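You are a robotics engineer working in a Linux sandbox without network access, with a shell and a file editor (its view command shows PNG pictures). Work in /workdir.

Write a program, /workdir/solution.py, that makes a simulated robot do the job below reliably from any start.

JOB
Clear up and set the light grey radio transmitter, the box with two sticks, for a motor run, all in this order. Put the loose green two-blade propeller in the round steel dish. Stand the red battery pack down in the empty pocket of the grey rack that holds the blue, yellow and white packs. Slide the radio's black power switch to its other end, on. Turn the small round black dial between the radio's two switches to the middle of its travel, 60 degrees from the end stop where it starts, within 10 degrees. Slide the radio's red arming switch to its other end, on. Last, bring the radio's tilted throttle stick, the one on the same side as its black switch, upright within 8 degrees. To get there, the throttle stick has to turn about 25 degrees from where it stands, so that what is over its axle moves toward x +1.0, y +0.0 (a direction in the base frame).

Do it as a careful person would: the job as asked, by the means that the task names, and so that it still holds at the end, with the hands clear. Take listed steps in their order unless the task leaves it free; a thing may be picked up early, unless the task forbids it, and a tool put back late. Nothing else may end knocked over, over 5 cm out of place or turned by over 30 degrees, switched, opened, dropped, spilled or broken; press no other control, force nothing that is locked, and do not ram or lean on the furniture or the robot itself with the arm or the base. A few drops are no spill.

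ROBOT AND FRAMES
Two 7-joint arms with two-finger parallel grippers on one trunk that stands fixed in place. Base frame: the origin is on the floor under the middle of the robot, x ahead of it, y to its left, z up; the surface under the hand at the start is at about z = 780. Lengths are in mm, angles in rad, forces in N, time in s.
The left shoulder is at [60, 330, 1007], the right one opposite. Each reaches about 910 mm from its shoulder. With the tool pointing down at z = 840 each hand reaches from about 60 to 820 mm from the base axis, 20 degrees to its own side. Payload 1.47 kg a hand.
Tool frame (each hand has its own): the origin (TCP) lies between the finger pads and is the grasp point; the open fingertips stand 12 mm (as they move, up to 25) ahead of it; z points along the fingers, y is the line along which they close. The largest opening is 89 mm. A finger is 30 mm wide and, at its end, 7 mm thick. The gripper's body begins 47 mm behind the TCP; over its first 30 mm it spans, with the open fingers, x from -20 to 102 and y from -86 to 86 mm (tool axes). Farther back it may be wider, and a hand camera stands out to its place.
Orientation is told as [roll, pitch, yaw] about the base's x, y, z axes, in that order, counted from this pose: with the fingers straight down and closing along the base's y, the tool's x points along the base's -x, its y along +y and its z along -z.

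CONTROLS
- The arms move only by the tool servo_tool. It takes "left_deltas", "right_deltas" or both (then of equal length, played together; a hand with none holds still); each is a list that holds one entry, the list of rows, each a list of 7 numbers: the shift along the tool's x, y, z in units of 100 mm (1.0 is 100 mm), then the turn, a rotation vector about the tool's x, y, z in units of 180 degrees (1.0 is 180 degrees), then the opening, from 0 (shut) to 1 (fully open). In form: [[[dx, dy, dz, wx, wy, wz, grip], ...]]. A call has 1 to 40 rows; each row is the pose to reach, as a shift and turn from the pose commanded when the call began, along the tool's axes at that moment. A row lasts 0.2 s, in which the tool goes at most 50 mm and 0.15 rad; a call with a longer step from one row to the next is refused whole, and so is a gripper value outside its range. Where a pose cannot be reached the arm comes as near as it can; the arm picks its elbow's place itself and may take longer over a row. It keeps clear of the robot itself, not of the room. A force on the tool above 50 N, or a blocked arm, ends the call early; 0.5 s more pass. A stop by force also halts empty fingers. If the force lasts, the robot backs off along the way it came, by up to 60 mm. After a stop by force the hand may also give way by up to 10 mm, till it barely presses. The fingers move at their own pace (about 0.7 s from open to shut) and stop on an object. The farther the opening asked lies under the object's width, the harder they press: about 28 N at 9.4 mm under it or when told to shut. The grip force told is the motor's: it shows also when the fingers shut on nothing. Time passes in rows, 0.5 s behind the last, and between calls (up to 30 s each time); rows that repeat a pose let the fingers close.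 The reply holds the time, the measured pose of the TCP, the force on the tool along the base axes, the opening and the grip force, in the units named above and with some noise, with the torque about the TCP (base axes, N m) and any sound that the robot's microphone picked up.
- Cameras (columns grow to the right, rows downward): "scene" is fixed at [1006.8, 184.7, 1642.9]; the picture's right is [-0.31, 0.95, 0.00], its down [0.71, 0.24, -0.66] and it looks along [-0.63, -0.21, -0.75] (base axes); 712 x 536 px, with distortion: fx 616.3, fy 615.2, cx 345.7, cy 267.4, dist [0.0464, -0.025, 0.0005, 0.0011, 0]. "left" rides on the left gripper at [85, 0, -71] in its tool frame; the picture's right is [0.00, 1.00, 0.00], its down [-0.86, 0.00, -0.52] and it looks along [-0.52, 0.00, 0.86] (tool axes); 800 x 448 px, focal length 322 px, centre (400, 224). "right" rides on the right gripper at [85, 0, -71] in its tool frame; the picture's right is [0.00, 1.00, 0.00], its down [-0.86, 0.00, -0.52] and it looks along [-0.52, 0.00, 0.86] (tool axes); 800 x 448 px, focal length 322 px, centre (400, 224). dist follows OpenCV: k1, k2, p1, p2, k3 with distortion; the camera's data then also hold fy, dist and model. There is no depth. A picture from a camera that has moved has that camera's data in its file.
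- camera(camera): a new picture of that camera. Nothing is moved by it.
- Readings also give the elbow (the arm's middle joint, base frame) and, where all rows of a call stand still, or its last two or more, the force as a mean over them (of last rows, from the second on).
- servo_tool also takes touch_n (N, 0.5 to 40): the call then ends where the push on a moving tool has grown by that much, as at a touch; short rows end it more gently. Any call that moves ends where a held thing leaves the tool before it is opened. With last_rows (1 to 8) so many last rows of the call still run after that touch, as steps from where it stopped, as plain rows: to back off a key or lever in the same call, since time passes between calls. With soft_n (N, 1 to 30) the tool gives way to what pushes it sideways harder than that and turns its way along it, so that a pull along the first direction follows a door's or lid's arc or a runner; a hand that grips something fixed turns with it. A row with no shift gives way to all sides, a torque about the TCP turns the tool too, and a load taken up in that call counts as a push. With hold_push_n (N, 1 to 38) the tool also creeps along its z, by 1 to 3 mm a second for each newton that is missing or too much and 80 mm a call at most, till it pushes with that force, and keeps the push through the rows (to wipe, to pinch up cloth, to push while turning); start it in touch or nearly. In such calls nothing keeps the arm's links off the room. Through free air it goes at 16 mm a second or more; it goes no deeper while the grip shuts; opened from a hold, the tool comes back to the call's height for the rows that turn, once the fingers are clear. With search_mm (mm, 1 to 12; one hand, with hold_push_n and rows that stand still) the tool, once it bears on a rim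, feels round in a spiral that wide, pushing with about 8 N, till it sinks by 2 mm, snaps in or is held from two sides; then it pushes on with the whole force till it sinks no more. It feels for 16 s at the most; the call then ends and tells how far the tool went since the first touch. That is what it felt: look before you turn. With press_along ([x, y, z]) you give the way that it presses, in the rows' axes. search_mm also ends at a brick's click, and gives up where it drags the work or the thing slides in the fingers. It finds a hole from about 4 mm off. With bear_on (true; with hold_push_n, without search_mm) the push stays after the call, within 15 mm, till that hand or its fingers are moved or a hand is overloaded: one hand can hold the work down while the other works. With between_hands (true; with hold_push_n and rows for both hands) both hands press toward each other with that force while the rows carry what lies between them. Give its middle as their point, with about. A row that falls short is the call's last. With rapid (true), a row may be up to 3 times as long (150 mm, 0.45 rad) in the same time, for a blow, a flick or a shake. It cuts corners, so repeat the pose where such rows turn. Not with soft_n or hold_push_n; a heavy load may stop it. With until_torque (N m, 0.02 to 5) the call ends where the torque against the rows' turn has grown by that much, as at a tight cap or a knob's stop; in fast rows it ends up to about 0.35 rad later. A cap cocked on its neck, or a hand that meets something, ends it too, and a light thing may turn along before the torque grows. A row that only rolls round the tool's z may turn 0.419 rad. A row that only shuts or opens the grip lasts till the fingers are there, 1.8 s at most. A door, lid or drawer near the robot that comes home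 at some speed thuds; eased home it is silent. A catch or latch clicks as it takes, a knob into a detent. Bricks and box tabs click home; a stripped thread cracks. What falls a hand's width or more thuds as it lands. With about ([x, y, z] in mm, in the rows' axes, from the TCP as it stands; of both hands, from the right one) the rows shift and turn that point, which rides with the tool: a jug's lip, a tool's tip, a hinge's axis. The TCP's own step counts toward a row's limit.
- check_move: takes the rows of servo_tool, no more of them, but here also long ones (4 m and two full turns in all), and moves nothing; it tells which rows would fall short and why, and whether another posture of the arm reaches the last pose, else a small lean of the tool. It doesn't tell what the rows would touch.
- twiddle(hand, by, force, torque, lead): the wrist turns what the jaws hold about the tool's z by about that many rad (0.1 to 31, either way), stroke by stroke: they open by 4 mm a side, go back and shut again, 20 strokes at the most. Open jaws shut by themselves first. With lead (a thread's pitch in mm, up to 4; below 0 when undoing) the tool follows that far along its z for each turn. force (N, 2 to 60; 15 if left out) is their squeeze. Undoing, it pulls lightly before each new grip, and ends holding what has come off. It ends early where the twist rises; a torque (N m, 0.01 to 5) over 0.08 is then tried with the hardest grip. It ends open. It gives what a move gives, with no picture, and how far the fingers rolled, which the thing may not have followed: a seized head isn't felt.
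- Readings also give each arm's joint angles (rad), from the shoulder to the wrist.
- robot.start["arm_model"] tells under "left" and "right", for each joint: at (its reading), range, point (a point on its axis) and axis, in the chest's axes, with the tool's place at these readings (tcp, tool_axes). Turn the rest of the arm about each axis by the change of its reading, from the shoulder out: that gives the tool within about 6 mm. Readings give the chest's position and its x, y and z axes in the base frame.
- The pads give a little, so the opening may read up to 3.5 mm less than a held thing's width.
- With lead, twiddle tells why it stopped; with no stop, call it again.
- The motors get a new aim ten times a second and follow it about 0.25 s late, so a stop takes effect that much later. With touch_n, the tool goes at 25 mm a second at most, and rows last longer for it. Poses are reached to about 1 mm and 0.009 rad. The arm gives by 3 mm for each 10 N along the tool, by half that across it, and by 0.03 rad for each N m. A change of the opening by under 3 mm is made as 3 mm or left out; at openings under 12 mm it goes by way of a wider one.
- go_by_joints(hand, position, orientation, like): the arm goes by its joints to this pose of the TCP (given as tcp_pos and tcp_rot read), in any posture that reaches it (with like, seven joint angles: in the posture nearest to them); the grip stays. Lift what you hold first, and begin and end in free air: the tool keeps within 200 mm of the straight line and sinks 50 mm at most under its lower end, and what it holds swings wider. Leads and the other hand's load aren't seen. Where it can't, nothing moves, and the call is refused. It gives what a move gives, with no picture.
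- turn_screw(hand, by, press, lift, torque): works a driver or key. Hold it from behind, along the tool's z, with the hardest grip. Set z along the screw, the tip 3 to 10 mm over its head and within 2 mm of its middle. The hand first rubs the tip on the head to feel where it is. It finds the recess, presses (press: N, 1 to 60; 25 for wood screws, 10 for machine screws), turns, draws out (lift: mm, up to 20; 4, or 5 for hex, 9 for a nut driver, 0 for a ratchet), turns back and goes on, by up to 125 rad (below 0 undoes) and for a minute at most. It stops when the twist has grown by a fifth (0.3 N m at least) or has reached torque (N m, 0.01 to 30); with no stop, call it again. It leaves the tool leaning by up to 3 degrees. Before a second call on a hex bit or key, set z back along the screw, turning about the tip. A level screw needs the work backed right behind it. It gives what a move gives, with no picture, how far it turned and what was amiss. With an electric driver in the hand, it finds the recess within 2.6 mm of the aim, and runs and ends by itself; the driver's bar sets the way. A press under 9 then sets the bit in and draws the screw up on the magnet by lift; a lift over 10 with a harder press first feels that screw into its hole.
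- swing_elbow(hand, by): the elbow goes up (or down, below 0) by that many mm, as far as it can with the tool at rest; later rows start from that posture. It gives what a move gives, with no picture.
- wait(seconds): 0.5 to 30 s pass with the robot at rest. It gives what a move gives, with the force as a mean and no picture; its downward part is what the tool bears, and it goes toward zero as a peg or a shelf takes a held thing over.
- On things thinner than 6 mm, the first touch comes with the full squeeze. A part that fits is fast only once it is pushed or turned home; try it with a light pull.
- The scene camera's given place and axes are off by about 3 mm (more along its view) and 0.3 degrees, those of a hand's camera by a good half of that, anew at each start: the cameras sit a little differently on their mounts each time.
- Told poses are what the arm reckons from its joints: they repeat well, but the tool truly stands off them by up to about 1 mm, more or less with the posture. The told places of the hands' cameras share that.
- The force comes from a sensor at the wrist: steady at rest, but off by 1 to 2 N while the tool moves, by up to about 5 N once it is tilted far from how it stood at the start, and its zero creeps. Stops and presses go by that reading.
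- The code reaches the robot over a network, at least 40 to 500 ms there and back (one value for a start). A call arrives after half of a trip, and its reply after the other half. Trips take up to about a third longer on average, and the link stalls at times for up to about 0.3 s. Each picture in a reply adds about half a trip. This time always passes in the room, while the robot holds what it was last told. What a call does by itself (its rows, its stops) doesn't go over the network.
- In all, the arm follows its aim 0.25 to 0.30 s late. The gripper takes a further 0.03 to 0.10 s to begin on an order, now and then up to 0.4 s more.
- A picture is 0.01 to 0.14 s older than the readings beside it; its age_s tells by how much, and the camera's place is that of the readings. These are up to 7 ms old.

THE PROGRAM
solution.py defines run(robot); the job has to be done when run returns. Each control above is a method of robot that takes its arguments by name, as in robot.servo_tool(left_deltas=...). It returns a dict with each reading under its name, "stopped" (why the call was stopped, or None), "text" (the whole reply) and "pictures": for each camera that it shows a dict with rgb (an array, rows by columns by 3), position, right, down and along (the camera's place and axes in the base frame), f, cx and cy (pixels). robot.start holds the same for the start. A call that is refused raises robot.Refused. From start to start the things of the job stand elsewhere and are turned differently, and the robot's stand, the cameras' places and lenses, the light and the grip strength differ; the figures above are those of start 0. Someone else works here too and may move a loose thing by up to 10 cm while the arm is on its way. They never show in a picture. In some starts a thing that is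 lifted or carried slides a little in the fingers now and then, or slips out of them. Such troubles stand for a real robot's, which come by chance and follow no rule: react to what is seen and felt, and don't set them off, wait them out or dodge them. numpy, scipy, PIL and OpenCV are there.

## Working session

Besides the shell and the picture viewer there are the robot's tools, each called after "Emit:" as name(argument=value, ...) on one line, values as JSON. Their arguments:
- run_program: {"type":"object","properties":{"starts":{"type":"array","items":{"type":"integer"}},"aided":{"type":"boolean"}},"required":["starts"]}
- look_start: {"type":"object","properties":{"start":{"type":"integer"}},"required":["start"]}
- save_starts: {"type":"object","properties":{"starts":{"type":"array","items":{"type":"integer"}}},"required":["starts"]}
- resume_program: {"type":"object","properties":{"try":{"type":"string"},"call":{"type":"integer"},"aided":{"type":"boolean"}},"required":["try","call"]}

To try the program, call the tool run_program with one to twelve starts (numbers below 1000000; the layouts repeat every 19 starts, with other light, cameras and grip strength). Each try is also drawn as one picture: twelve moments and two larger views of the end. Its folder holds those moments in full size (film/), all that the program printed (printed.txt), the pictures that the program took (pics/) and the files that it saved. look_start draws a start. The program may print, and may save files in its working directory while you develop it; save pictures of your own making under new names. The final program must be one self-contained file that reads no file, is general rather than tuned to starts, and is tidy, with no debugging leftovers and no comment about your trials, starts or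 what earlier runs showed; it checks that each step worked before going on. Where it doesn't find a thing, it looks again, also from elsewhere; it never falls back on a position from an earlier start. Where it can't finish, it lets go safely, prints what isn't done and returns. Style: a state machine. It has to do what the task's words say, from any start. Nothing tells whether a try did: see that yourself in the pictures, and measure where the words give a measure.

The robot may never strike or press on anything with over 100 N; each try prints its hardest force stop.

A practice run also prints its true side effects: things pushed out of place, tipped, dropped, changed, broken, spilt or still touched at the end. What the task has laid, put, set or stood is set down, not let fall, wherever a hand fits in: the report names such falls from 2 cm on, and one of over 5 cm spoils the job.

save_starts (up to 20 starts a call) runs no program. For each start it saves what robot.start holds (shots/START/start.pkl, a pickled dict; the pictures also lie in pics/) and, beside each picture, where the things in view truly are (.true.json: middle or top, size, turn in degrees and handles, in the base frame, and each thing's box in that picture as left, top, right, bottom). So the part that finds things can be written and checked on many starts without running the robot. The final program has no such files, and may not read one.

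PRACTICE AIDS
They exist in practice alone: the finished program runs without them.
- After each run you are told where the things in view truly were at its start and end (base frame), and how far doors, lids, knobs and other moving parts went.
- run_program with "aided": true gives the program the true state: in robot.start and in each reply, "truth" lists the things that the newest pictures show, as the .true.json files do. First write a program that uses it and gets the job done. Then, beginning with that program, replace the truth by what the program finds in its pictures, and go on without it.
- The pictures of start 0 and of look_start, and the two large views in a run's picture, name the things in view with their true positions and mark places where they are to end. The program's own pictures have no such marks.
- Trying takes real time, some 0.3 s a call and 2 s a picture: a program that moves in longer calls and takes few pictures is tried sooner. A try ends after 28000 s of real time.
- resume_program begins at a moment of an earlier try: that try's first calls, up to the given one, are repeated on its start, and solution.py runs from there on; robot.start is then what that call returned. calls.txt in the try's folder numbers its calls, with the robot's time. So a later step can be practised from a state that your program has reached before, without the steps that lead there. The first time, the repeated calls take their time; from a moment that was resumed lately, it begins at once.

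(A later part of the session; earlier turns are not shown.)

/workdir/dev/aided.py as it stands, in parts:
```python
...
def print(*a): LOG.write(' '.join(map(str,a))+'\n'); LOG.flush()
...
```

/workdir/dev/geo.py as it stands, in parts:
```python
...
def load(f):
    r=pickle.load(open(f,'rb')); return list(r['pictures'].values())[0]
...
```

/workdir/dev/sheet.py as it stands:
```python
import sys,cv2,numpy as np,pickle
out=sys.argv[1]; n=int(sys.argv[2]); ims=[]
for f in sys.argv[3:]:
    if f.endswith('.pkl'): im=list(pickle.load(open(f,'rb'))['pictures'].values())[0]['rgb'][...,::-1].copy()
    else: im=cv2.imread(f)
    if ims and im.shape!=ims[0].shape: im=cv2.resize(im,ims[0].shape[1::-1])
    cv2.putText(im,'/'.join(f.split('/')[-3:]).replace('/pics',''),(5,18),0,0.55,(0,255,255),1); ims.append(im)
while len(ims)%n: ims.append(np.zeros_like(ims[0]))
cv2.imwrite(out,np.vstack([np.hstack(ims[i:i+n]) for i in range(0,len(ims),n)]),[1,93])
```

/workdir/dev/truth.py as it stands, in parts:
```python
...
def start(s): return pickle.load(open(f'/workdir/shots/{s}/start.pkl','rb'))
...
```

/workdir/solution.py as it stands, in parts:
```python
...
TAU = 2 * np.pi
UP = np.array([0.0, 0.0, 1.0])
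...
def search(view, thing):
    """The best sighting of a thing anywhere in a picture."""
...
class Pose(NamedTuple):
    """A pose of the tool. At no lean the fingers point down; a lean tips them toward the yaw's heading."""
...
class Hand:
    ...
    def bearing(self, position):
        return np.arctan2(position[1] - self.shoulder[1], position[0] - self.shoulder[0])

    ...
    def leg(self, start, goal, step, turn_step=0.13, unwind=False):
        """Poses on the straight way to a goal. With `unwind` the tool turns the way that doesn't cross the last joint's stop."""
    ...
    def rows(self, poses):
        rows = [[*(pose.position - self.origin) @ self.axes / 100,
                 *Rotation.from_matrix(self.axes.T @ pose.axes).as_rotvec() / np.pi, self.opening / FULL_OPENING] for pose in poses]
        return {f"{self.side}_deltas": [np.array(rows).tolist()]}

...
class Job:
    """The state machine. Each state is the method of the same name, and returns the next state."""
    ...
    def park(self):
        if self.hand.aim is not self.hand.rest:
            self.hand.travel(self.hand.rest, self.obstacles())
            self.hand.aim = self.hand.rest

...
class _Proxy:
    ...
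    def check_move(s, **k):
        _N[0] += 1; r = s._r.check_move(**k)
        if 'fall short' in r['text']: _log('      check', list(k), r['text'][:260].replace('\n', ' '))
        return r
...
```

Emit:
run_program(starts=[1,2,4,6])

```text
start 1: the program ran to its end; ended at 156 s after 97 calls; force stops 0; side effects: none; picture: runs/008_start1/film.png
truly, at the start (base frame, mm): two-blade test propeller middle [371.0, -449.0, 786.0], turned 35.0 degrees; dish top [535.0, -550.0, 794.0], turned -90.0 degrees; flight pack middle [356.0, 162.0, 816.0], turned 10.0 degrees; first rack pocket top [642.0, 174.0, 786.0], turned 158.0 degrees; radio power switch middle [590.0, -30.0, 828.0], slid to 0.0 (shut 0.0, open 12.0); model dial middle [580.0, -90.0, 830.0], turned to -60.0 degrees (shut -60.0, open 60.0); arming switch middle [590.0, -138.0, 828.0], slid to 0.0 (shut 0.0, open 12.0); throttle stick middle [521.0, -38.0, 846.0], turned to -25.0 degrees (shut -25.0, open 25.0); roll stick middle [534.0, -142.0, 849.0], turned to 0.0 degrees (shut -25.0, open 25.0); yaw gimbal middle [534.0, -38.0, 818.0], turned to 0.0 degrees (shut -25.0, open 25.0); pitch gimbal middle [534.0, -142.0, 818.0], turned to -0.0 degrees (shut -25.0, open 25.0); flight pack middle [476.0, 242.0, 822.0], turned 158.0 degrees; flight pack middle [531.0, 219.0, 822.0], turned 158.0 degrees; radio transmitter middle [583.0, -90.0, 804.0], turned -90.0 degrees; flight pack middle [587.0, 197.0, 822.0], turned 158.0 degrees; cell checker middle [550.0, -350.0, 794.0], turned -90.0 degrees
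truly, at the end (base frame, mm): two-blade test propeller middle [531.0, -551.0, 800.0], turned 33.0 degrees; dish top [535.0, -550.0, 794.0], turned -90.0 degrees; flight pack middle [376.0, 381.0, 799.0], turned 60.0 degrees; first rack pocket top [642.0, 174.0, 786.0], turned 158.0 degrees; radio power switch middle [590.0, -30.0, 828.0], slid to 0.0 (shut 0.0, open 12.0); model dial middle [580.0, -90.0, 830.0], turned to -60.0 degrees (shut -60.0, open 60.0); arming switch middle [590.0, -138.0, 828.0], slid to 0.0 (shut 0.0, open 12.0); throttle stick middle [521.0, -38.0, 846.0], turned to -25.0 degrees (shut -25.0, open 25.0); alcohol spray bottle trigger middle [260.0, -569.0, 960.0], turned to -0.0 degrees (shut 0.0, open 20.0); flight pack middle [476.0, 242.0, 822.0], turned 158.0 degrees; flight pack middle [531.0, 219.0, 822.0], turned 158.0 degrees; alcohol spray bottle middle [260.0, -600.0, 892.0], turned -90.0 degrees; roll stick middle [534.0, -142.0, 849.0], turned to 0.0 degrees (shut -25.0, open 25.0); cell checker middle [550.0, -350.0, 794.0], turned -90.0 degrees; pitch gimbal middle [534.0, -142.0, 818.0], turned to -0.0 degrees (shut -25.0, open 25.0); flight pack middle [587.0, 197.0, 822.0], turned 158.0 degrees
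truly, parts that move: radio power switch slides from 0 (shut) to 12 (open) mm: 0 at the start, 0 to 0 on the way, 0 at the end; model dial turns from -60 (shut) to 60 (open) degrees: -60 at the start, -60 to -60 on the way, -60 at the end; arming switch slides from 0 (shut) to 12 (open) mm: 0 at the start, 0 to 0 on the way, 0 at the end; throttle stick turns from -25 (shut) to 25 (open) degrees: -25 at the start, -25 to -25 on the way, -25 at the end; roll stick turns from -25 (shut) to 25 (open) degrees: 0 at the start, 0 to 0 on the way, 0 at the end; yaw gimbal turns from -25 (shut) to 25 (open) degrees: 0 at the start, 0 to 0 on the way, 0 at the end; pitch gimbal turns from -25 (shut) to 25 (open) degrees: -0 at the start, -0 to -0 on the way, -0 at the end; alcohol spray bottle trigger turns from 0 (shut) to 20 (open) degrees: -0 at the start, -0 to -0 on the way, -0 at the end
LAY_PACK_OUT: the pack didn't reach the bench
LAY_PACK_OUT: the pack didn't reach the bench
LAY_PACK_OUT: the pack didn't reach the bench
LAY_PACK_OUT: the pack didn't reach the bench
LAY_PACK_OUT: the pack didn't reach the bench
LAY_PACK_OUT: the pack didn't reach the bench
LAY_PACK_OUT: the pack didn't reach the bench
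Stopped at LAY_PACK_OUT: the pack didn't reach the bench. Not done: stand the red pack in the rack; slide the power switch on; turn the dial to the middle; slide the arming switch on; bring the throttle stick upright.

start 2: the program ran to its end; ended at 227 s after 226 calls; force stops 0; side effects: none; picture: runs/008_start2/film.png
truly, at the start (base frame, mm): two-blade test propeller middle [311.0, -177.0, 786.0], turned -3.0 degrees; dish top [585.0, -550.0, 794.0], turned -90.0 degrees; flight pack middle [388.0, 56.0, 816.0], turned -176.0 degrees; first rack pocket top [539.0, 365.0, 786.0], turned -14.0 degrees; radio power switch middle [640.0, -30.0, 828.0], slid to 0.0 (shut 0.0, open 12.0); model dial middle [630.0, -90.0, 830.0], turned to -60.0 degrees (shut -60.0, open 60.0); arming switch middle [640.0, -138.0, 828.0], slid to 0.0 (shut 0.0, open 12.0); throttle stick middle [571.0, -38.0, 846.0], turned to -25.0 degrees (shut -25.0, open 25.0); roll stick middle [584.0, -142.0, 849.0], turned to 0.0 degrees (shut -25.0, open 25.0); pitch gimbal middle [584.0, -142.0, 818.0], turned to -0.0 degrees (shut -25.0, open 25.0); alcohol spray bottle trigger middle [310.0, -569.0, 960.0], turned to -0.0 degrees (shut 0.0, open 20.0); yaw gimbal middle [584.0, -38.0, 818.0], turned to 0.0 degrees (shut -25.0, open 25.0); radio transmitter middle [633.0, -90.0, 804.0], turned -90.0 degrees; flight pack middle [597.0, 350.0, 822.0], turned -14.0 degrees; cell checker middle [600.0, -350.0, 794.0], turned -90.0 degrees
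truly, at the end (base frame, mm): two-blade test propeller middle [586.0, -550.0, 800.0], turned -64.0 degrees; dish top [585.0, -550.0, 794.0], turned -90.0 degrees; flight pack middle [360.0, 196.0, 796.0], turned -179.0 degrees; first rack pocket top [539.0, 365.0, 786.0], turned -14.0 degrees; radio power switch middle [640.0, -30.0, 828.0], slid to 0.0 (shut 0.0, open 12.0); model dial middle [630.0, -90.0, 830.0], turned to -60.0 degrees (shut -60.0, open 60.0); arming switch middle [640.0, -138.0, 828.0], slid to 0.0 (shut 0.0, open 12.0); throttle stick middle [571.0, -38.0, 846.0], turned to -25.0 degrees (shut -25.0, open 25.0); alcohol spray bottle trigger middle [310.0, -569.0, 960.0], turned to -0.0 degrees (shut 0.0, open 20.0); flight pack middle [597.0, 350.0, 822.0], turned -14.0 degrees; alcohol spray bottle middle [310.0, -600.0, 892.0], turned -90.0 degrees; battery rack middle [626.0, 343.0, 794.0], turned -14.0 degrees; flight pack middle [655.0, 336.0, 822.0], turned -14.0 degrees; roll stick middle [584.0, -142.0, 849.0], turned to 0.0 degrees (shut -25.0, open 25.0); cell checker middle [600.0, -350.0, 794.0], turned -90.0 degrees; sponge middle [435.0, -590.0, 796.0]
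truly, parts that move: radio power switch slides from 0 (shut) to 12 (open) mm: 0 at the start, 0 to 0 on the way, 0 at the end; model dial turns from -60 (shut) to 60 (open) degrees: -60 at the start, -60 to -60 on the way, -60 at the end; arming switch slides from 0 (shut) to 12 (open) mm: 0 at the start, 0 to 0 on the way, 0 at the end; throttle stick turns from -25 (shut) to 25 (open) degrees: -25 at the start, -25 to -25 on the way, -25 at the end; roll stick turns from -25 (shut) to 25 (open) degrees: 0 at the start, 0 to 0 on the way, 0 at the end; pitch gimbal turns from -25 (shut) to 25 (open) degrees: -0 at the start, -0 to -0 on the way, -0 at the end; alcohol spray bottle trigger turns from 0 (shut) to 20 (open) degrees: -0 at the start, -0 to -0 on the way, -0 at the end; yaw gimbal turns from -25 (shut) to 25 (open) degrees: 0 at the start, 0 to 0 on the way, 0 at the end
TAKE_LYING_PACK: the red pack keeps moving
STAND_PACK_UP: no hand reaches there
STAND_PACK_UP: no hand reaches there
STAND_PACK_UP: no hand reaches there
STAND_PACK_UP: no hand reaches there
STAND_PACK_UP: no hand reaches there
STAND_PACK_UP: no hand reaches there
STAND_PACK_UP: no hand reaches there
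Stopped at STAND_PACK_UP: no hand reaches there. Not done: stand the red pack in the rack; slide the power switch on; turn the dial to the middle; slide the arming switch on; bring the throttle stick upright.
park: the left hand fell short of its aim

start 4: the program ran to its end; ended at 296 s after 192 calls; force stops 0; side effects: none; picture: runs/008_start4/film.png
truly, at the start (base frame, mm): two-blade test propeller middle [479.0, -461.0, 786.0], turned 35.0 degrees; dish top [632.0, -471.0, 794.0], turned -178.0 degrees; flight pack middle [495.0, 22.0, 816.0], turned -109.0 degrees; first rack pocket top [657.0, 175.0, 786.0], turned 117.0 degrees; radio power switch middle [690.0, -30.0, 828.0], slid to 0.0 (shut 0.0, open 12.0); model dial middle [680.0, -90.0, 830.0], turned to -60.0 degrees (shut -60.0, open 60.0); arming switch middle [690.0, -138.0, 828.0], slid to 0.0 (shut 0.0, open 12.0); throttle stick middle [621.0, -38.0, 846.0], turned to -25.0 degrees (shut -25.0, open 25.0); alcohol spray bottle trigger middle [360.0, -569.0, 960.0], turned to -0.0 degrees (shut 0.0, open 20.0); flight pack middle [630.0, 228.0, 822.0], turned 117.0 degrees; flight pack middle [602.0, 282.0, 822.0], turned 117.0 degrees; roll stick middle [634.0, -142.0, 849.0], turned to 0.0 degrees (shut -25.0, open 25.0); yaw gimbal middle [634.0, -38.0, 818.0], turned to 0.0 degrees (shut -25.0, open 25.0); flight pack middle [575.0, 335.0, 822.0], turned 117.0 degrees; battery rack middle [616.0, 255.0, 794.0], turned 117.0 degrees; pitch gimbal middle [634.0, -142.0, 818.0], turned to -0.0 degrees (shut -25.0, open 25.0)
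truly, at the end (base frame, mm): two-blade test propeller middle [632.0, -471.0, 800.0], turned 34.0 degrees; dish top [632.0, -471.0, 794.0], turned -178.0 degrees; flight pack middle [658.0, 175.0, 822.0], turned -63.0 degrees; first rack pocket top [657.0, 175.0, 786.0], turned 117.0 degrees; radio power switch middle [690.0, -42.0, 828.0], slid to 12.0 (shut 0.0, open 12.0); model dial middle [680.0, -90.0, 830.0], turned to -0.2 degrees (shut -60.0, open 60.0); arming switch middle [690.0, -150.0, 828.0], slid to 12.0 (shut 0.0, open 12.0); throttle stick middle [634.0, -38.0, 849.0], turned to 0.3 degrees (shut -25.0, open 25.0); alcohol spray bottle trigger middle [360.0, -569.0, 960.0], turned to -0.0 degrees (shut 0.0, open 20.0); alcohol spray bottle middle [360.0, -600.0, 892.0], turned -90.0 degrees; flight pack middle [575.0, 335.0, 822.0], turned 117.0 degrees; flight pack middle [602.0, 282.0, 822.0], turned 117.0 degrees; flight pack middle [630.0, 228.0, 822.0], turned 117.0 degrees; battery rack middle [616.0, 255.0, 794.0], turned 117.0 degrees; sponge middle [485.0, -590.0, 796.0]; roll stick middle [634.0, -142.0, 849.0], turned to -0.1 degrees (shut -25.0, open 25.0)
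truly, parts that move: radio power switch slides from 0 (shut) to 12 (open) mm: 0 at the start, 0 to 12 on the way, 12 at the end; model dial turns from -60 (shut) to 60 (open) degrees: -60 at the start, -60 to -0.2 on the way, -0.2 at the end; arming switch slides from 0 (shut) to 12 (open) mm: 0 at the start, 0 to 12 on the way, 12 at the end; throttle stick turns from -25 (shut) to 25 (open) degrees: -25 at the start, -25 to 0.3 on the way, 0.3 at the end; alcohol spray bottle trigger turns from 0 (shut) to 20 (open) degrees: -0 at the start, -0 to -0 on the way, -0 at the end; roll stick turns from -25 (shut) to 25 (open) degrees: 0 at the start, -0.2 to 0 on the way, -0.1 at the end; yaw gimbal turns from -25 (shut) to 25 (open) degrees: 0 at the start, -0.2 to 0 on the way, -0.2 at the end; pitch gimbal turns from -25 (shut) to 25 (open) degrees: -0 at the start, -0 to 0.1 on the way, 0.1 at the end
TAKE_LYING_PACK: no hand reaches there
All steps are done.

start 6: the program ran to its end; ended at 329 s after 192 calls; force stops 0; side effects: none; picture: runs/008_start6/film.png
truly, at the start (base frame, mm): two-blade test propeller middle [385.0, -350.0, 786.0], turned 11.0 degrees; dish top [585.0, -450.0, 794.0], turned -90.0 degrees; flight pack middle [311.0, 450.0, 816.0], turned 100.0 degrees; first rack pocket top [625.0, 467.0, 786.0], turned -67.0 degrees; radio power switch middle [640.0, 70.0, 828.0], slid to 0.0 (shut 0.0, open 12.0); model dial middle [630.0, 10.0, 830.0], turned to -60.0 degrees (shut -60.0, open 60.0); arming switch middle [640.0, -38.0, 828.0], slid to 0.0 (shut 0.0, open 12.0); throttle stick middle [571.0, 62.0, 846.0], turned to -25.0 degrees (shut -25.0, open 25.0); roll stick middle [584.0, -42.0, 849.0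], turned to 0.0 degrees (shut -25.0, open 25.0); alcohol spray bottle trigger middle [310.0, -469.0, 960.0], turned to -0.0 degrees (shut 0.0, open 20.0); pitch gimbal middle [584.0, -42.0, 818.0], turned to -0.0 degrees (shut -25.0, open 25.0); yaw gimbal middle [584.0, 62.0, 818.0], turned to 0.0 degrees (shut -25.0, open 25.0); radio transmitter middle [633.0, 10.0, 804.0], turned -90.0 degrees; cell checker middle [600.0, -250.0, 794.0], turned -90.0 degrees
truly, at the end (base frame, mm): two-blade test propeller middle [585.0, -450.0, 800.0], turned -16.0 degrees; dish top [585.0, -450.0, 794.0], turned -90.0 degrees; flight pack middle [626.0, 468.0, 822.0], turned 112.0 degrees; radio power switch middle [640.0, 58.0, 828.0], slid to 12.0 (shut 0.0, open 12.0); model dial middle [630.0, 10.0, 830.0], turned to -0.2 degrees (shut -60.0, open 60.0); arming switch middle [640.0, -50.0, 828.0], slid to 12.0 (shut 0.0, open 12.0); throttle stick middle [584.0, 61.0, 849.0], turned to 0.3 degrees (shut -25.0, open 25.0); alcohol spray bottle trigger middle [310.0, -469.0, 960.0], turned to -0.0 degrees (shut 0.0, open 20.0); alcohol spray bottle middle [310.0, -500.0, 892.0], turned -90.0 degrees; sponge middle [435.0, -490.0, 796.0]; steel parts dish middle [585.0, -450.0, 801.0], turned -90.0 degrees; cell checker middle [600.0, -250.0, 794.0], turned -90.0 degrees; flight pack middle [648.0, 412.0, 822.0], turned -67.0 degrees; flight pack middle [672.0, 356.0, 822.0], turned -67.0 degrees
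truly, parts that move: radio power switch slides from 0 (shut) to 12 (open) mm: 0 at the start, 0 to 12 on the way, 12 at the end; model dial turns from -60 (shut) to 60 (open) degrees: -60 at the start, -60 to -0.2 on the way, -0.2 at the end; arming switch slides from 0 (shut) to 12 (open) mm: 0 at the start, 0 to 12 on the way, 12 at the end; throttle stick turns from -25 (shut) to 25 (open) degrees: -25 at the start, -25 to 0.3 on the way, 0.3 at the end; roll stick turns from -25 (shut) to 25 (open) degrees: 0 at the start, 0 to 0.1 on the way, 0 at the end; alcohol spray bottle trigger turns from 0 (shut) to 20 (open) degrees: -0 at the start, -0 to -0 on the way, -0 at the end; pitch gimbal turns from -25 (shut) to 25 (open) degrees: -0 at the start, -0 to -0 on the way, 0 at the end; yaw gimbal turns from -25 (shut) to 25 (open) degrees: 0 at the start, 0 to 0.5 on the way, 0.5 at the end
TAKE_PROPELLER: the green propeller isn't where it was
SEAT_PACK: stopped in row 13 (left hand): the held thing left the tool; the commanded pose is now the measured one
All steps are done.
```

```bash
cd /workdir && for s in 1 2; do echo "#### $s"; sed -n '/DROPPED/,$p' runs/008_start$s/log.txt | cut -c1-230 | head -$([ $s = 1 ] && echo 50 || echo 110); done
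```

```text
#### 1
DROPPED
== SEAT_PACK t 86.0
== CHECK_RACK t 86.0
   l 3 [380.  162.6 918. ] y10 l0 top 918 err [ 0.  -0.9 -0.1] F [ 0.1 -0.2  0. ] w 88.8 c 52 
   l 8 [592.8 173.3 970. ] y30 l0 top 970 err [-0.6 -0.6 -0.1] F [0.1 0.  0.1] w 88.8 c 54 
    pic 16 left
      follow rack (642.6,174.1,157.6) m0.83
      search rack (642.6,174.1,157.6) m0.83
      follow red pack (633.6,166.1,156.2) m0.23
== TAKE_PACK t 90.0
   l 9 [ 355.   162.6 1010. ] y0 l0 top 1010 err [-0.1  0.5 -0.1] F [ 0.4 -0.3  0. ] w 88.8 c 57 
    pic 17 left
      search red pack (560.0,-111.0,229.8) m0.57
      search red pack(side) (401.6,274.9,289.5) m0.52
      search red pack(label) (393.9,229.6,103.0) m0.86
== TAKE_LYING_PACK t 93.9
   l 16 [390.8 243.3 890. ] y103 l-11 top 1010 err [ 0.3  0.2 -0.3] F [ 0.4 -0.7  0. ] w 66.0 c 60 
    pic 18 left
      follow red pack(label) (392.3,230.3,104.3) m0.85
      search red pack(label) (392.3,230.3,104.4) m0.85
   l 1 [388.8 243.9 890. ] y104 l-11 top 890 err [0.2 0.3 0. ] F [ 0.2 -0.6  0.1] w 66.0 c 62 
   l 21 [388.8 243.9 810. ] y104 l-11 top 886 err [ 0.2 -0.4 -0.1] F [ 0.3 -0.6  0. ] w 66.0 c 63 
    pic 19 left
      follow red pack(label) (391.9,229.6,104.9) m0.79
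      search red pack(label) (391.3,229.2,101.1) m0.79
   l 3 [388.8 243.9 810. ] y104 l-11 top 810 err [ 0.3 -0.3  0.2] F [ 0.7 -0.2  0.6] w 33.2 c 65 
== LAY_PACK_OUT t 109.7
   l 7 [383.  312.1 835. ] y120 l-11 top 838 err [ 0.5 -0.4  4.4] F [-1.1 -7.  11.2] w 33.2 c 67 
   l 5 [383.  312.1 818. ] y120 l-11 top 832 err [-0.2  0.7 21.7] F [ 0.4 -0.9  1.4] w 33.2 c 68 ['stopped in row 2 (left hand): the force on the tool changed by as much as was asked; the commanded pose now li']
!!  Setback the pack didn't reach the bench
   l 2 [383.  312.1 864.7] y120 l-11 top 865 err [-0.9  0.6 -0.6] F [ 0.5 -0.3 -1.3] w 33.2 c 69 
== LAY_PACK_OUT t 114.3
   l 7 [347.9 367.  835. ] y150 l-11 top 865 err [ 1.3 -0.3  4.5] F [-1.  -3.5  7.4] w 33.2 c 71 
   l 5 [347.9 367.  818. ] y150 l-11 top 832 err [ 0.3 -0.1 21.7] F [ 1.6 -0.3  0.1] w 33.2 c 72 ['stopped in row 2 (left hand): the force on the tool changed by as much as was asked; the commanded pose now li']
!!  Setback the pack didn't reach the bench
   l 2 [347.9 367.  864.7] y150 l-11 top 865 err [-0.5  0.3 -0.3] F [ 0.8 -0.4 -1.7] w 33.2 c 73 
== LAY_PACK_OUT t 119.0
   l 7 [353.  402.1 835. ] y120 l-11 top 865 err [-0.2  0.7  4.4] F [-4.1 -2.  10. ] w 33.2 c 75 
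   l 5 [353.  402.1 818. ] y120 l-11 top 832 err [-0.1  0.9 21.4] F [-0.2  0.2  0.8] w 33.2 c 76 ['stopped in row 2 (left hand): the force on the tool changed by as much as was asked; the commanded pose now li']
!!  Setback the pack didn't reach the bench
   l 2 [353.  402.1 864.4] y120 l-11 top 864 err [-0.6  0.4  0.3] F [ 0.5 -0.4 -1.7] w 33.2 c 77 
== LAY_PACK_OUT t 123.7
   l 4 [353.  402.1 835. ] y120 l-11 top 864 err [ 0.5 -0.2  4.2] F [-4.3 -2.2 10.5] w 33.2 c 79 
   l 5 [353.  402.1 818. ] y120 l-11 top 832 err [ 0.4 -0.  21.2] F [ 0.  -1.   0.8] w 33.2 c 80 ['stopped in row 2 (left hand): the force on the tool changed by as much as was asked; the commanded pose now li']
!!  Setback the pack didn't reach the bench
   l 2 [353.  402.1 864.2] y120 l-11 top 864 err [-0.2  0.4  0.5] F [ 0.7 -0.4 -1.6] w 33.2 c 81 
== LAY_PACK_OUT t 127.8
   l 7 [347.9 397.  835. ] y150 l-11 top 864 err [0.3 0.8 4.3] F [-2.3 -0.2  8.5] w 33.2 c 83 
   l 5 [347.9 397.  818. ] y150 l-11 top 832 err [-0.2  0.4 21.3] F [0.9 0.8 0.5] w 33.2 c 84 ['stopped in row 2 (left hand): the force on the tool changed by as much as was asked; the commanded pose now li']
!!  Setback the pack didn't reach the bench
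#### 2
DROPPED
== SEAT_PACK t 85.8
== CHECK_RACK t 85.8
   l 3 [466.5 218.1 918. ] y4 l0 top 918 err [-0.2  0.1  0.1] F [0.  0.2 0. ] w 88.7 c 52 
   l 6 [545.7 345.6 970. ] y30 l0 top 970 err [ 0.3  0.5 -0.1] F [ 0.  -0.1 -0.2] w 88.7 c 54 
    pic 16 left
      follow rack (538.2,365.1,346.3) m0.85
      search rack (538.2,365.3,346.2) m0.84
      follow red pack (546.2,354.1,347.0) m0.12
== TAKE_PACK t 89.2
   l 7 [ 444.8  205.6 1010. ] y30 l0 top 1010 err [ 0.5  0.  -0.3] F [0.1 0.1 0.1] w 88.7 c 57 
    pic 17 left
      search red pack (497.6,213.8,185.0) m0.68
      search red pack(side) (493.6,220.9,7.2) m0.81
      search red pack(label) (601.2,454.4,130.7) m0.55
== TAKE_LYING_PACK t 92.5
   l 10 [507.5 222.7 890. ] y7 l-50 top 1010 err [-0.6  0.   0.1] F [ 0.   0.3 -0.3] w 65.5 c 61 
    pic 18 left
      follow red pack(side) (493.6,221.4,3.2) m0.71
      search red pack(side) (547.2,224.5,183.3) m0.78
   l 26 [533.2 223.7 890. ] y-177 l-50 top 908 err [-0.2 -0.5  0.3] F [ 0.1 -0.2  0.3] w 65.5 c 64 
    pic 19 left
      follow red pack(side) (546.6,224.0,183.9) m0.63
      search red pack(side) (493.1,220.8,3.6) m0.77
   l 27 [507.1 221.7 890. ] y4 l-50 top 908 err [-0.4  0.3 -0.6] F [ 0.1  0.2 -0.2] w 65.9 c 67 
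    pic 20 left
      follow red pack(side) (493.7,221.2,3.4) m0.72
      search red pack(side) (547.2,224.5,183.6) m0.78
   l 27 [533.3 223.6 890. ] y-176 l-50 top 908 err [-0.3 -0.8  0. ] F [ 0.1 -0.2  0.2] w 65.9 c 70 
    pic 21 left
      follow red pack(side) (546.4,224.0,184.4) m0.63
      search red pack(side) (492.8,220.5,3.6) m0.77
!!  Setback the red pack keeps moving
   l 2 [533.3 223.6 910. ] y-176 l-50 top 910 err [0.5 0.8 0. ] F [ 0.3 -0.3  0. ] w 65.5 c 72 
== TAKE_PACK t 122.0
   l 9 [ 517.8  220.5 1010. ] y-180 l0 top 1010 err [ 0.2  0.1 -0.1] F [ 0.  -0.2 -0.1] w 65.5 c 74 
    pic 22 left
      search red pack (530.4,221.9,0.0) m0.54
      search red pack(side) (491.8,220.4,3.8) m0.73
      search red pack(label) (604.5,464.8,89.3) m0.53
== TAKE_LYING_PACK t 124.8
      check ['left_deltas'] left hand would fall short: row 11, 12, 13, 14, 15, 16, 17, 18, 19, 20, 21, 22, 23, 24, 25, 26, 27, 28 (row 11: joint 6, 7 at its end (1 is at the shoulder); short by 7.0 mm and 0.157 rad; another postu
   l 22 [ 330.2  330.1 1100. ] y34 l0 top 1100 err [122.1 -72.4 -60. ] F [ 0.4 -0.1 -0.2] w 65.5 c 77 ['left hand out of reach, approached as far as the arm can: row 9 (row 9: joint 6, 7 at its end (1 is at the sho']
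   l 10 [505.8 221.3 890. ] y-176 l0 top 1040 err [ 0.2 -0.1 -0.2] F [ 0.3  0.1 -0.3] w 65.5 c 79 
    pic 23 left
      follow red pack(side) (492.4,220.7,3.5) m0.79
      search red pack(side) (492.5,220.7,3.5) m0.79
   l 1 [506.4 221.5 890. ] y-176 l0 top 890 err [0.5 0.3 0.1] F [-0.1  0.   0. ] w 65.9 c 81 
   l 21 [506.4 221.5 810. ] y-176 l0 top 886 err [-0.4  0.6  0.1] F [ 0.  -0.2 -0.2] w 65.5 c 82 
    pic 24 left
      follow red pack(side) (493.1,220.1,4.6) m0.80
      search red pack(side) (493.2,220.1,364.6) m0.79
   l 3 [506.4 221.5 810. ] y-176 l0 top 810 err [ 0.4 -0.2  0.6] F [-0.4 -0.1  2.4] w 38.0 c 84 
== LAY_PACK_OUT t 141.1
      check ['left_deltas'] left hand would fall short: row 25, 26, 27, 28, 29, 30, 31, 32, 33, 34, 35, 36, 37, 38 (row 25: joint 6, 7 at its end (1 is at the shoulder); short by 1.0 mm and 0.105 rad; another posture of the arm re
      check ['left_deltas'] left hand would fall short: row 23, 24, 25, 26, 27, 28, 29, 30, 31, 32, 33, 34, 35, 36, 37, 38 (row 23: joint 6, 7 at its end (1 is at the shoulder); short by 1.0 mm and 0.07 rad; another posture of the
      check ['left_deltas'] left hand would fall short: row 32, 33, 34, 35, 36, 37, 38, 39, 40 (row 32: joint 2, 6, 7 at its end (1 is at the shoulder); short by 1.0 mm and 0.122 rad; another posture of the arm reaches the last po
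      check ['left_deltas'] left hand would fall short: row 27, 28, 29, 30, 31, 32, 33, 34, 35, 36, 37, 38 (row 27: joint 6, 7 at its end (1 is at the shoulder); short by 1.0 mm and 0.07 rad; another posture of the arm reaches the
      check ['left_deltas'] left hand would fall short: row 25, 26, 27, 28, 29, 30, 31, 32, 33, 34, 35, 36, 37, 38 (row 25: joint 6, 7 at its end (1 is at the shoulder); short by 2.0 mm and 0.157 rad; another posture of the arm re
      check ['left_deltas'] left hand would fall short: row 37, 38, 39, 40 (row 37: joint 5, 6 at its end (1 is at the shoulder); short by 1.0 mm and 0.07 rad; another posture of the arm reaches the last pose)
      check ['left_deltas'] left hand would fall short: row 33, 34, 35, 36, 37, 38, 39, 40 (row 33: joint 7 at its end (1 is at the shoulder); short by 1.0 mm and 0.105 rad; another posture of the arm reaches the last pose)
      check ['left_deltas'] left hand would fall short: row 26, 27, 28, 29, 30, 31, 32, 33, 34, 35, 36, 37, 38 (row 26: joint 7 at its end (1 is at the shoulder); short by 1.0 mm and 0.105 rad; another posture of the arm reaches t
      check ['left_deltas'] left hand would fall short: row 25, 26, 27, 28, 29, 30, 31, 32, 33, 34, 35, 36, 37, 38 (row 25: joint 6, 7 at its end (1 is at the shoulder); short by 2.0 mm and 0.157 rad; another posture of the arm re
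      check ['left_deltas'] left hand would fall short: row 34, 35, 36, 37, 38, 39, 40 (row 34: joint 7 at its end (1 is at the shoulder); short by 1.0 mm and 0.07 rad; another posture of the arm reaches the last pose)
      check ['left_deltas'] left hand would fall short: row 38, 39, 40 (row 38: joint 5, 6 at its end (1 is at the shoulder); short by 1.0 mm and 0.052 rad; another posture of the arm reaches the last pose)
   l 12 [397.  257.9 835. ] y120 l0 top 838 err [-0.1 -0.1 -0.5] F [ 0.2 -0.2 -1.6] w 38.0 c 97 
   l 5 [397.  257.9 818. ] y120 l0 top 832 err [ 0.   0.3 -0.6] F [ 0.  -0.3 -1.5] w 38.0 c 98 
   l 10 [397.  257.9 804. ] y120 l0 top 817 err [-0.3 -0.6  6.6] F [-0.4  0.2  0.3] w 38.0 c 99 ['stopped in row 8 (left hand): the force on the tool changed by as much as was asked; the commanded pose now li']
   l 3 [397.  257.9 810.6] y120 l0 top 811 err [-0.3 -0.6  0. ] F [ 0.2 -0.3 -0.1] w 66.3 c 100 
   l 3 [397.  257.9 890.6] y120 l0 top 891 err [ 0.3 -0.2 -0.1] F [-0.3 -0.3 -0.1] w 66.3 c 101 
== TAKE_PACK t 152.4
   l 5 [ 402.5  248.3 1010. ] y120 l0 top 1010 err [ 0.  -0.6  0.2] F [ 0.3 -0.2 -0.3] w 66.3 c 103 
    pic 25 left
      search red pack (408.1,236.3,298.6) m0.57
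      search red pack(side) (388.8,269.6,300.1) m0.80
      search red pack(label) (417.3,222.3,121.0) m0.60
== TAKE_LYING_PACK t 154.3
      check ['left_deltas'] left hand would fall short: row 27 (row 27: joint 3, 7 at its end (1 is at the shoulder); short by 3.0 mm and 3.718 rad; another posture of the arm reaches the last pose)
   l 14 [ 330.2  330.1 1100. ] y34 l0 top 1100 err [ 66.7 -77.5 -85.2] F [ 0.2 -0.1 -0.4] w 66.3 c 106 ['left hand out of reach, approached as far as the arm can: row 2 (row 2: joint 6, 7 at its end (1 is at the sho']
   l 5 [395.8 257.5 890. ] y120 l0 top 1015 err [-0.9 -0.   0. ] F [ 0.  -0.1  0. ] w 66.3 c 108 
    pic 26 left
      follow red pack(side) (389.6,269.2,299.9) m0.86
      search red pack(side) (389.5,269.1,300.0) m0.86
   l 1 [396.6 257.  890. ] y120 l0 top 890 err [-0.1  0.1  0.1] F [ 0.3 -0.2 -0.3] w 66.3 c 110 
   l 21 [396.6 257.  810. ] y120 l0 top 886 err [ 0.2  0.2 -0.1] F [-0.2 -0.3 -0.2] w 66.3 c 111 
    pic 27 left
      follow red pack(side) (390.0,268.8,299.7) m0.85
      search red pack(side) (389.9,268.7,299.9) m0.84
   l 3 [396.6 257.  810. ] y120 l0 top 810 err [-0.2 -0.   0. ] F [-0.9 -1.1 -0.1] w 38.0 c 113 
== LAY_PACK_OUT t 168.1
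   l 8 [360. 196. 835.] y90 l0 top 838 err [-0.6  0.5  0.1] F [ 0.  -0.1 -1.7] w 38.0 c 115 
   l 5 [360. 196. 818.] y90 l0 top 832 err [-0.1  0.2  0.1] F [ 0.2 -0.4 -1.6] w 38.0 c 116 
   l 10 [360. 196. 804.] y90 l0 top 817 err [0.1 0.  6.2] F [-0.1 -0.2 -1.7] w 38.0 c 117 ['stopped in row 8 (left hand): the force on the tool changed by as much as was asked; the commanded pose now li']
   l 3 [360.  196.  810.2] y90 l0 top 810 err [ 0.1 -0.1  0. ] F [ 0.1 -0.2  0.1] w 66.3 c 118 
   l 3 [360.  196.  890.2] y90 l0 top 890 err [ 0.  -0.4 -0.7] F [ 0.  -0.1 -0.1] w 66.3 c 119 
== TAKE_PACK t 177.8
      check ['left_deltas'] left hand would fall short: row 2, 3, 4, 5, 6, 7 (row 2: joint 6, 7 at its end (1 is at the shoulder); short by 18.0 mm and 0.087 rad; another posture of the arm reaches the last pose)
      check ['left_deltas'] left hand would fall short: row 3, 4, 5, 6 (row 3: joint 6, 7 at its end (1 is at the shoulder); short by 28.0 mm and 0.0 rad; another posture of the arm reaches the last pose)
      check ['left_deltas'] left hand would fall short: row 2, 3, 4, 5, 6, 7, 8, 9, 10, 11 (row 2: joint 6, 7 at its end (1 is at the shoulder); short by 10.0 mm and 0.087 rad; another posture of the arm reaches the last pose)
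   l 7 [ 372.5  188.3 1010. ] y120 l0 top 1010 err [-0.8 -0.  -0.1] F [ 0.1 -0.1  0.2] w 66.3 c 124 
    pic 28 left
      search red pack (367.8,172.7,277.2) m0.55
      search red pack(side) (359.1,209.6,269.8) m0.73
      search red pack(label) (339.8,179.7,10.2) m0.61
== TAKE_LYING_PACK t 180.3
   l 24 [359.1 195.6 890. ] y-90 l-50 top 1010 err [ 0.  -0.2  0.1] F [ 0.2 -0.1  0. ] w 66.3 c 128 
    pic 29 left
      follow red pack(side) (360.3,208.2,269.4) m0.76
      search red pack(side) (360.0,154.4,89.5) m0.78
   l 1 [360.1 194.2 890. ] y-91 l-50 top 890 err [0.8 0.  0.2] F [ 0.3 -0.6  0.3] w 66.3 c 130 
```

```bash
cd /workdir && python - <<'EOF'
import pickle,numpy as np
d=pickle.load(open('shots/0/start.pkl','rb'))
for s in ('left','right'):
    m=d['arm_model'][s]
    for k,v in m.items(): print(s,k,np.round(np.array(v,float),2).tolist())
EOF
python dev/sheet.py /tmp/a.jpg 2 runs/008_start2/1[789]_*.pkl runs/008_start2/29_*.pkl runs/008_start1/19_*.pkl runs/008_start1/film/08*.*; ls runs/008_start1/film; grep -h "check \[" runs/008_start2/log.txt | tail -14 | cut -c40-200
```

```text
left at [0.93, -0.59, -0.33, 2.13, -0.18, 1.57, -2.48]
left range [[-3.05, 3.05], [-2.02, 2.06], [-3.05, 3.05], [-0.05, 3.16], [-3.05, 3.05], [-1.66, 3.11], [-3.05, 3.05]]
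left point [[60.0, 330.0, 0.0], [60.0, 330.0, 0.0], [-36.3, 460.2, 244.2], [1.9, 437.0, 271.6], [281.5, 238.6, 347.5], [281.5, 238.6, 347.5], [341.6, 192.3, 250.4]]
left axis [[0.0, 0.0, -1.0], [0.8, 0.59, 0.0], [0.33, -0.44, -0.83], [0.6, 0.78, -0.18], [-0.79, 0.61, 0.0], [0.61, 0.79, 0.0], [0.0, -0.0, 1.0]]
left slides [0.0, 0.0, 0.0, 0.0, 0.0, 0.0, 0.0]
left tcp [341.5, 192.6, 100.6]
left tool_axes [[-1.0, -0.0, 0.0], [-0.0, 1.0, 0.0], [-0.0, 0.0, -1.0]]
right at [0.96, -0.28, -0.28, 1.69, -0.08, 1.71, -2.47]
right range [[-3.05, 3.05], [-2.02, 2.06], [-3.05, 3.05], [-0.05, 3.16], [-3.05, 3.05], [-1.66, 3.11], [-3.05, 3.05]]
right point [[60.0, -330.0, 0.0], [60.0, -330.0, 0.0], [14.1, -395.4, 281.9], [54.0, -364.2, 295.6], [314.2, -164.3, 420.7], [314.2, -164.3, 420.7], [373.6, -116.9, 323.8]]
right axis [[0.0, 0.0, 1.0], [-0.82, 0.57, 0.0], [-0.16, -0.22, 0.96], [-0.63, 0.77, 0.08], [0.77, 0.62, 0.14], [-0.62, 0.78, -0.0], [0.0, 0.0, -1.0]]
right slides [0.0, 0.0, 0.0, 0.0, 0.0, 0.0, 0.0]
right tcp [373.6, -116.9, 174.0]
right tool_axes [[-1.0, -0.0, -0.0], [-0.0, 1.0, 0.0], [0.0, 0.0, -1.0]]
00_0s.png
01_18s.png
02_30s.png
03_42s.png
04_53s.png
05_66s.png
06_83s.png
07_96s.png
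08_110s.png
09_124s.png
10_138s.png
11_156s.png
ould fall short: row 9, 10, 11, 12, 13, 14, 15, 16, 17, 18 (row 9: joint 3, 5 at its end (1 is at the shoulder); short by 4.0 mm and 0.07 rad; another posture of
ould fall short: row 12, 13, 14, 15, 16, 17, 18, 19, 20, 21, 22, 23, 24 (row 12: joint 3, 5 at its end (1 is at the shoulder); short by 3.0 mm and 0.052 rad; ano
ould fall short: row 8, 9, 10, 11, 12, 13, 14, 15, 16 (row 8: joint 3, 5 at its end (1 is at the shoulder); short by 4.0 mm and 0.07 rad; another posture of the 
ould fall short: row 8, 9, 10, 11, 12, 13, 14, 15, 16 (row 8: joint 3, 5 at its end (1 is at the shoulder); short by 4.0 mm and 0.052 rad; another posture of the
ould fall short: row 8, 9, 10, 11, 12, 13, 14, 15, 16 (row 8: joint 3, 5 at its end (1 is at the shoulder); short by 3.0 mm and 0.052 rad; another posture of the
ould fall short: row 10, 11, 12, 13, 14, 15, 16, 17, 18 (row 10: joint 3, 5 at its end (1 is at the shoulder); short by 3.0 mm and 0.175 rad; another posture of 
ould fall short: row 8, 9, 10, 11, 12, 13, 14, 15, 16 (row 8: joint 3, 5 at its end (1 is at the shoulder); short by 1.0 mm and 0.052 rad; another posture of the
ould fall short: row 11, 12, 13, 14, 15, 16, 17, 18, 19, 20, 21 (row 11: joint 3, 5 at its end (1 is at the shoulder); short by 6.0 mm and 0.105 rad; another pos
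ould fall short: row 9, 10, 11, 12, 13, 14, 15, 16, 17, 18 (row 9: joint 3, 5 at its end (1 is at the shoulder); short by 3.0 mm and 0.052 rad; another posture o
ould fall short: row 8, 9, 10, 11, 12, 13, 14, 15, 16 (row 8: joint 3, 5 at its end (1 is at the shoulder); short by 5.0 mm and 0.087 rad; another posture of the
ould fall short: row 8, 9, 10, 11, 12, 13, 14, 15, 16 (row 8: joint 3, 5 at its end (1 is at the shoulder); short by 3.0 mm and 0.087 rad; another posture of the
ould fall short: row 13, 14, 15, 16, 17, 18, 19, 20, 21, 22, 23, 24 (row 13: joint 3, 5 at its end (1 is at the shoulder); short by 3.0 mm and 0.14 rad; another 
ould fall short: row 11, 12, 13, 14, 15, 16, 17, 18, 19, 20, 21 (row 11: joint 3, 5 at its end (1 is at the shoulder); short by 3.0 mm and 0.087 rad; another pos
ould fall short: row 11, 12, 13, 14, 15, 16, 17, 18, 19, 20, 21 (row 11: joint 3, 5 at its end (1 is at the shoulder); short by 2.0 mm and 0.105 rad; another pos
```

View /tmp/a.jpg

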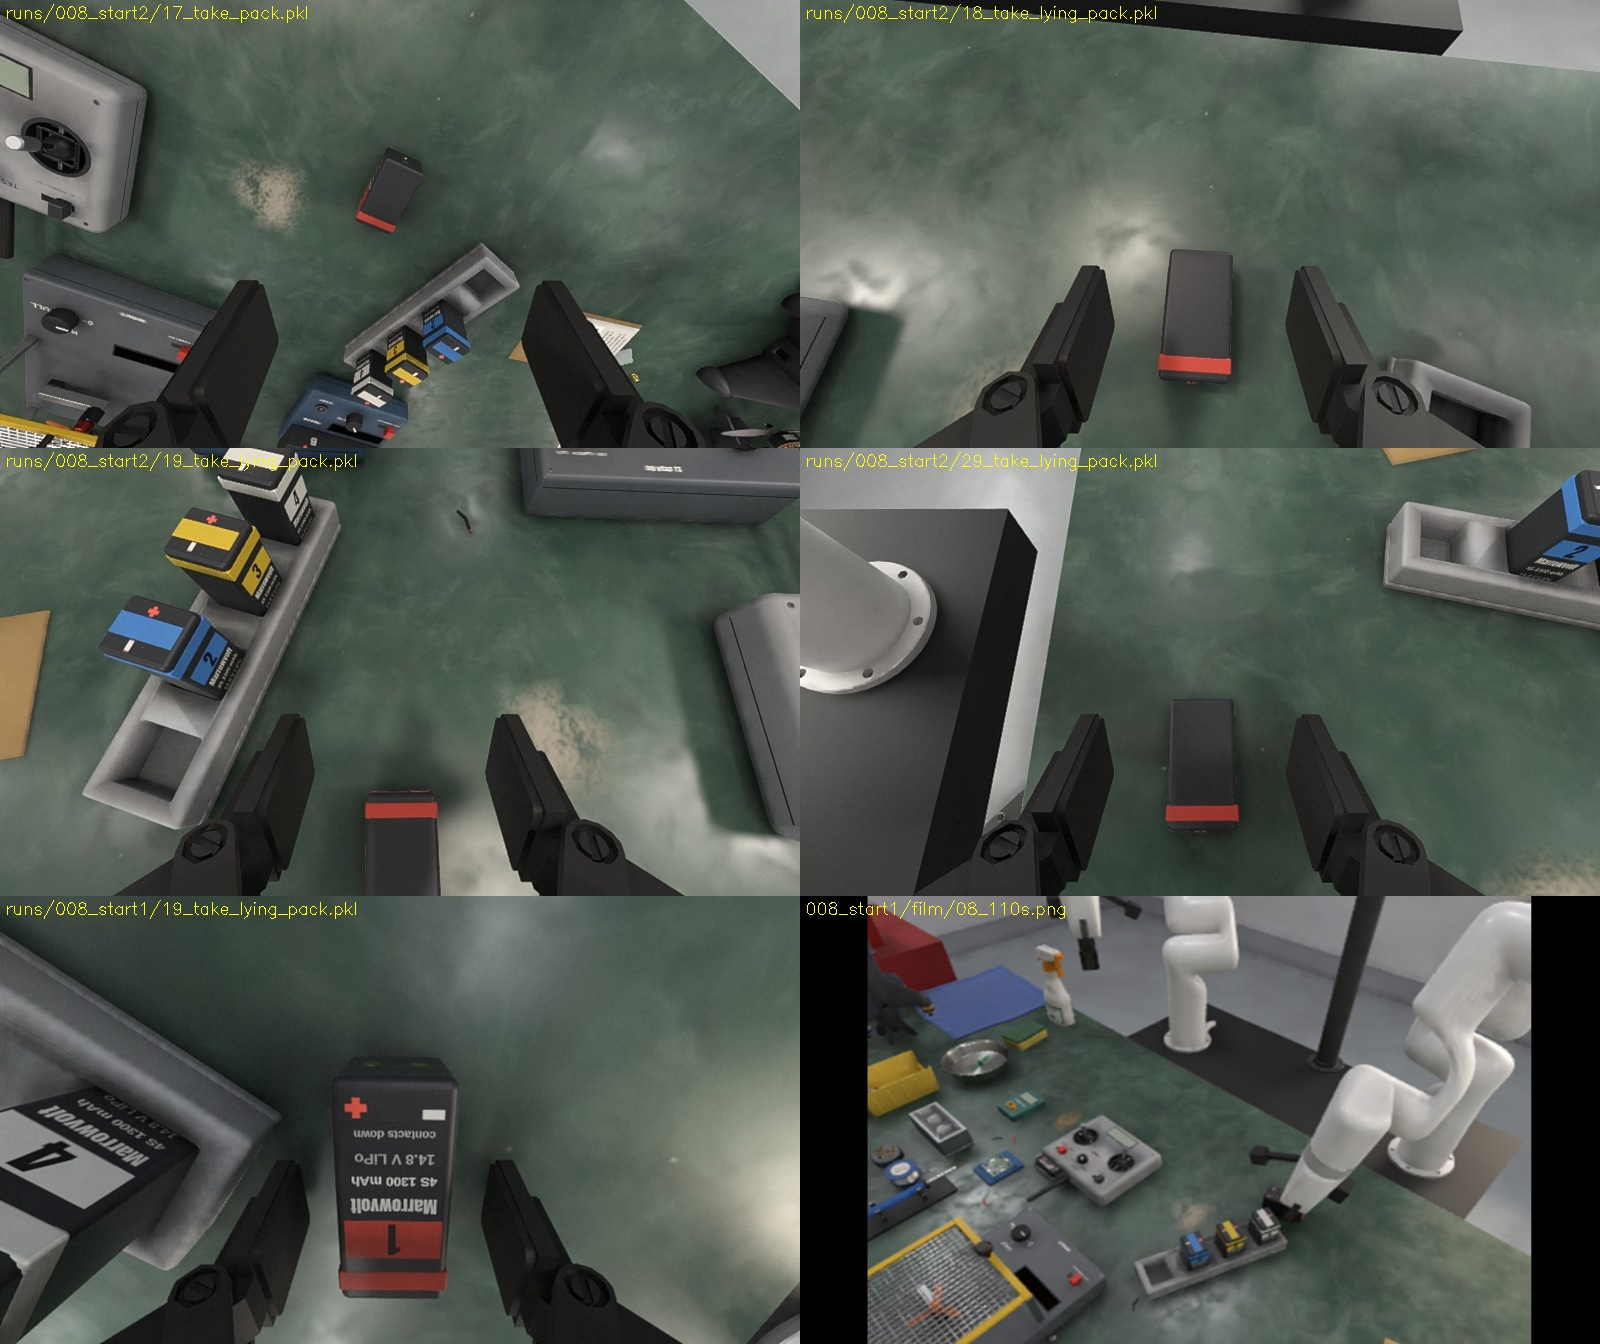

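```bash
cd /workdir && cat src/*.py > solution.py && cat >> solution.py <<'EOF'

def run(robot):
    import re
    job = Job(robot); h = job.hand = job.hands[0]; job.park()
    out = open('map.txt', 'w')
    def ok(poses):
        way = [p for a, b in zip([h.aim] + poses, poses) for p in h.leg(a, b, 60, 0.3, unwind=True)]
        spaced = [way[i] for i in np.unique(np.linspace(0, len(way) - 1, 40).astype(int))]
        try: t = robot.check_move(**h.rows(spaced))['text']
        except robot.Refused as e: return 'R'
        if 'fall short' not in t: return '.'
        m = re.search(r'joint ([\d, ]+) at', t); return m[1].replace(', ', '') if m else 'x'
    for x, y in ((360, 330), (360, 130), (360, -50), (450, 330), (450, 100), (560, 250)):
        p = np.array([x, y, 0.0])
        for name in ('pick', 'stand', 'both'):
            row = []
            for w in np.arange(1, 12) * TAU / 12:
                yaw = h.bearing(p) + w; P = lambda z, l: Pose(p + UP * z, yaw, np.radians(l))
                pick = [P(890, -50), P(810, -50), P(870, -50)]; stand = [P(870, 40), P(830, 40), P(910, 40)]
                row.append(ok([P(930, 0)] + dict(pick=pick, stand=stand, both=pick + stand)[name] + [P(930, 0)]))
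            print(x, y, name.ljust(5), *(r.rjust(4) for r in row), file=out, flush=True)
EOF
```

```text
(no output)
```

Emit:
run_program(starts=[0], aided=true)

```text
start 0: the program ran to its end; ended at 15 s after 199 calls; force stops 0; side effects: none; picture: runs/009_start0/film.png
truly, at the start (base frame, mm): two-blade test propeller middle [280.0, -336.0, 786.0], turned -67.0 degrees; dish top [535.0, -450.0, 794.0], turned -90.0 degrees; flight pack middle [445.0, 331.0, 816.0], turned 179.0 degrees; first rack pocket top [522.0, 340.0, 786.0], turned 29.0 degrees; radio power switch middle [590.0, 70.0, 828.0], slid to 0.0 (shut 0.0, open 12.0); model dial middle [580.0, 10.0, 830.0], turned to -60.0 degrees (shut -60.0, open 60.0); arming switch middle [590.0, -38.0, 828.0], slid to 0.0 (shut 0.0, open 12.0); throttle stick middle [521.0, 62.0, 846.0], turned to -25.0 degrees (shut -25.0, open 25.0); yaw gimbal middle [534.0, 62.0, 818.0], turned to 0.0 degrees (shut -25.0, open 25.0); roll stick middle [534.0, -42.0, 849.0], turned to 0.0 degrees (shut -25.0, open 25.0); pitch gimbal middle [534.0, -42.0, 818.0], turned to -0.0 degrees (shut -25.0, open 25.0); flight pack middle [575.0, 369.0, 822.0], turned 29.0 degrees; radio transmitter middle [583.0, 10.0, 804.0], turned -90.0 degrees; alcohol spray bottle trigger middle [260.0, -469.0, 960.0], turned to -0.0 degrees (shut 0.0, open 20.0); cell checker middle [550.0, -250.0, 794.0], turned -90.0 degrees
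truly, at the end (base frame, mm): two-blade test propeller middle [280.0, -336.0, 786.0], turned -67.0 degrees; dish top [535.0, -450.0, 794.0], turned -90.0 degrees; flight pack middle [445.0, 331.0, 816.0], turned 179.0 degrees; first rack pocket top [522.0, 340.0, 786.0], turned 29.0 degrees; radio power switch middle [590.0, 70.0, 828.0], slid to 0.0 (shut 0.0, open 12.0); model dial middle [580.0, 10.0, 830.0], turned to -60.0 degrees (shut -60.0, open 60.0); arming switch middle [590.0, -38.0, 828.0], slid to 0.0 (shut 0.0, open 12.0); throttle stick middle [521.0, 62.0, 846.0], turned to -25.0 degrees (shut -25.0, open 25.0); flight pack middle [575.0, 369.0, 822.0], turned 29.0 degrees; roll stick middle [534.0, -42.0, 849.0], turned to 0.0 degrees (shut -25.0, open 25.0); pitch gimbal middle [534.0, -42.0, 818.0], turned to -0.0 degrees (shut -25.0, open 25.0); flight pack middle [627.0, 399.0, 822.0], turned 29.0 degrees; battery rack middle [601.0, 384.0, 794.0], turned 29.0 degrees; alcohol spray bottle trigger middle [260.0, -469.0, 960.0], turned to -0.0 degrees (shut 0.0, open 20.0); yaw gimbal middle [534.0, 62.0, 818.0], turned to 0.0 degrees (shut -25.0, open 25.0); radio transmitter middle [583.0, 10.0, 804.0], turned -90.0 degrees
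truly, parts that move: radio power switch slides from 0 (shut) to 12 (open) mm: 0 at the start, 0 to 0 on the way, 0 at the end; model dial turns from -60 (shut) to 60 (open) degrees: -60 at the start, -60 to -60 on the way, -60 at the end; arming switch slides from 0 (shut) to 12 (open) mm: 0 at the start, 0 to 0 on the way, 0 at the end; throttle stick turns from -25 (shut) to 25 (open) degrees: -25 at the start, -25 to -25 on the way, -25 at the end; yaw gimbal turns from -25 (shut) to 25 (open) degrees: 0 at the start, 0 to 0 on the way, 0 at the end; roll stick turns from -25 (shut) to 25 (open) degrees: 0 at the start, 0 to 0 on the way, 0 at the end; pitch gimbal turns from -25 (shut) to 25 (open) degrees: -0 at the start, -0 to -0 on the way, -0 at the end; alcohol spray bottle trigger turns from 0 (shut) to 20 (open) degrees: -0 at the start, -0 to -0 on the way, -0 at the end
```

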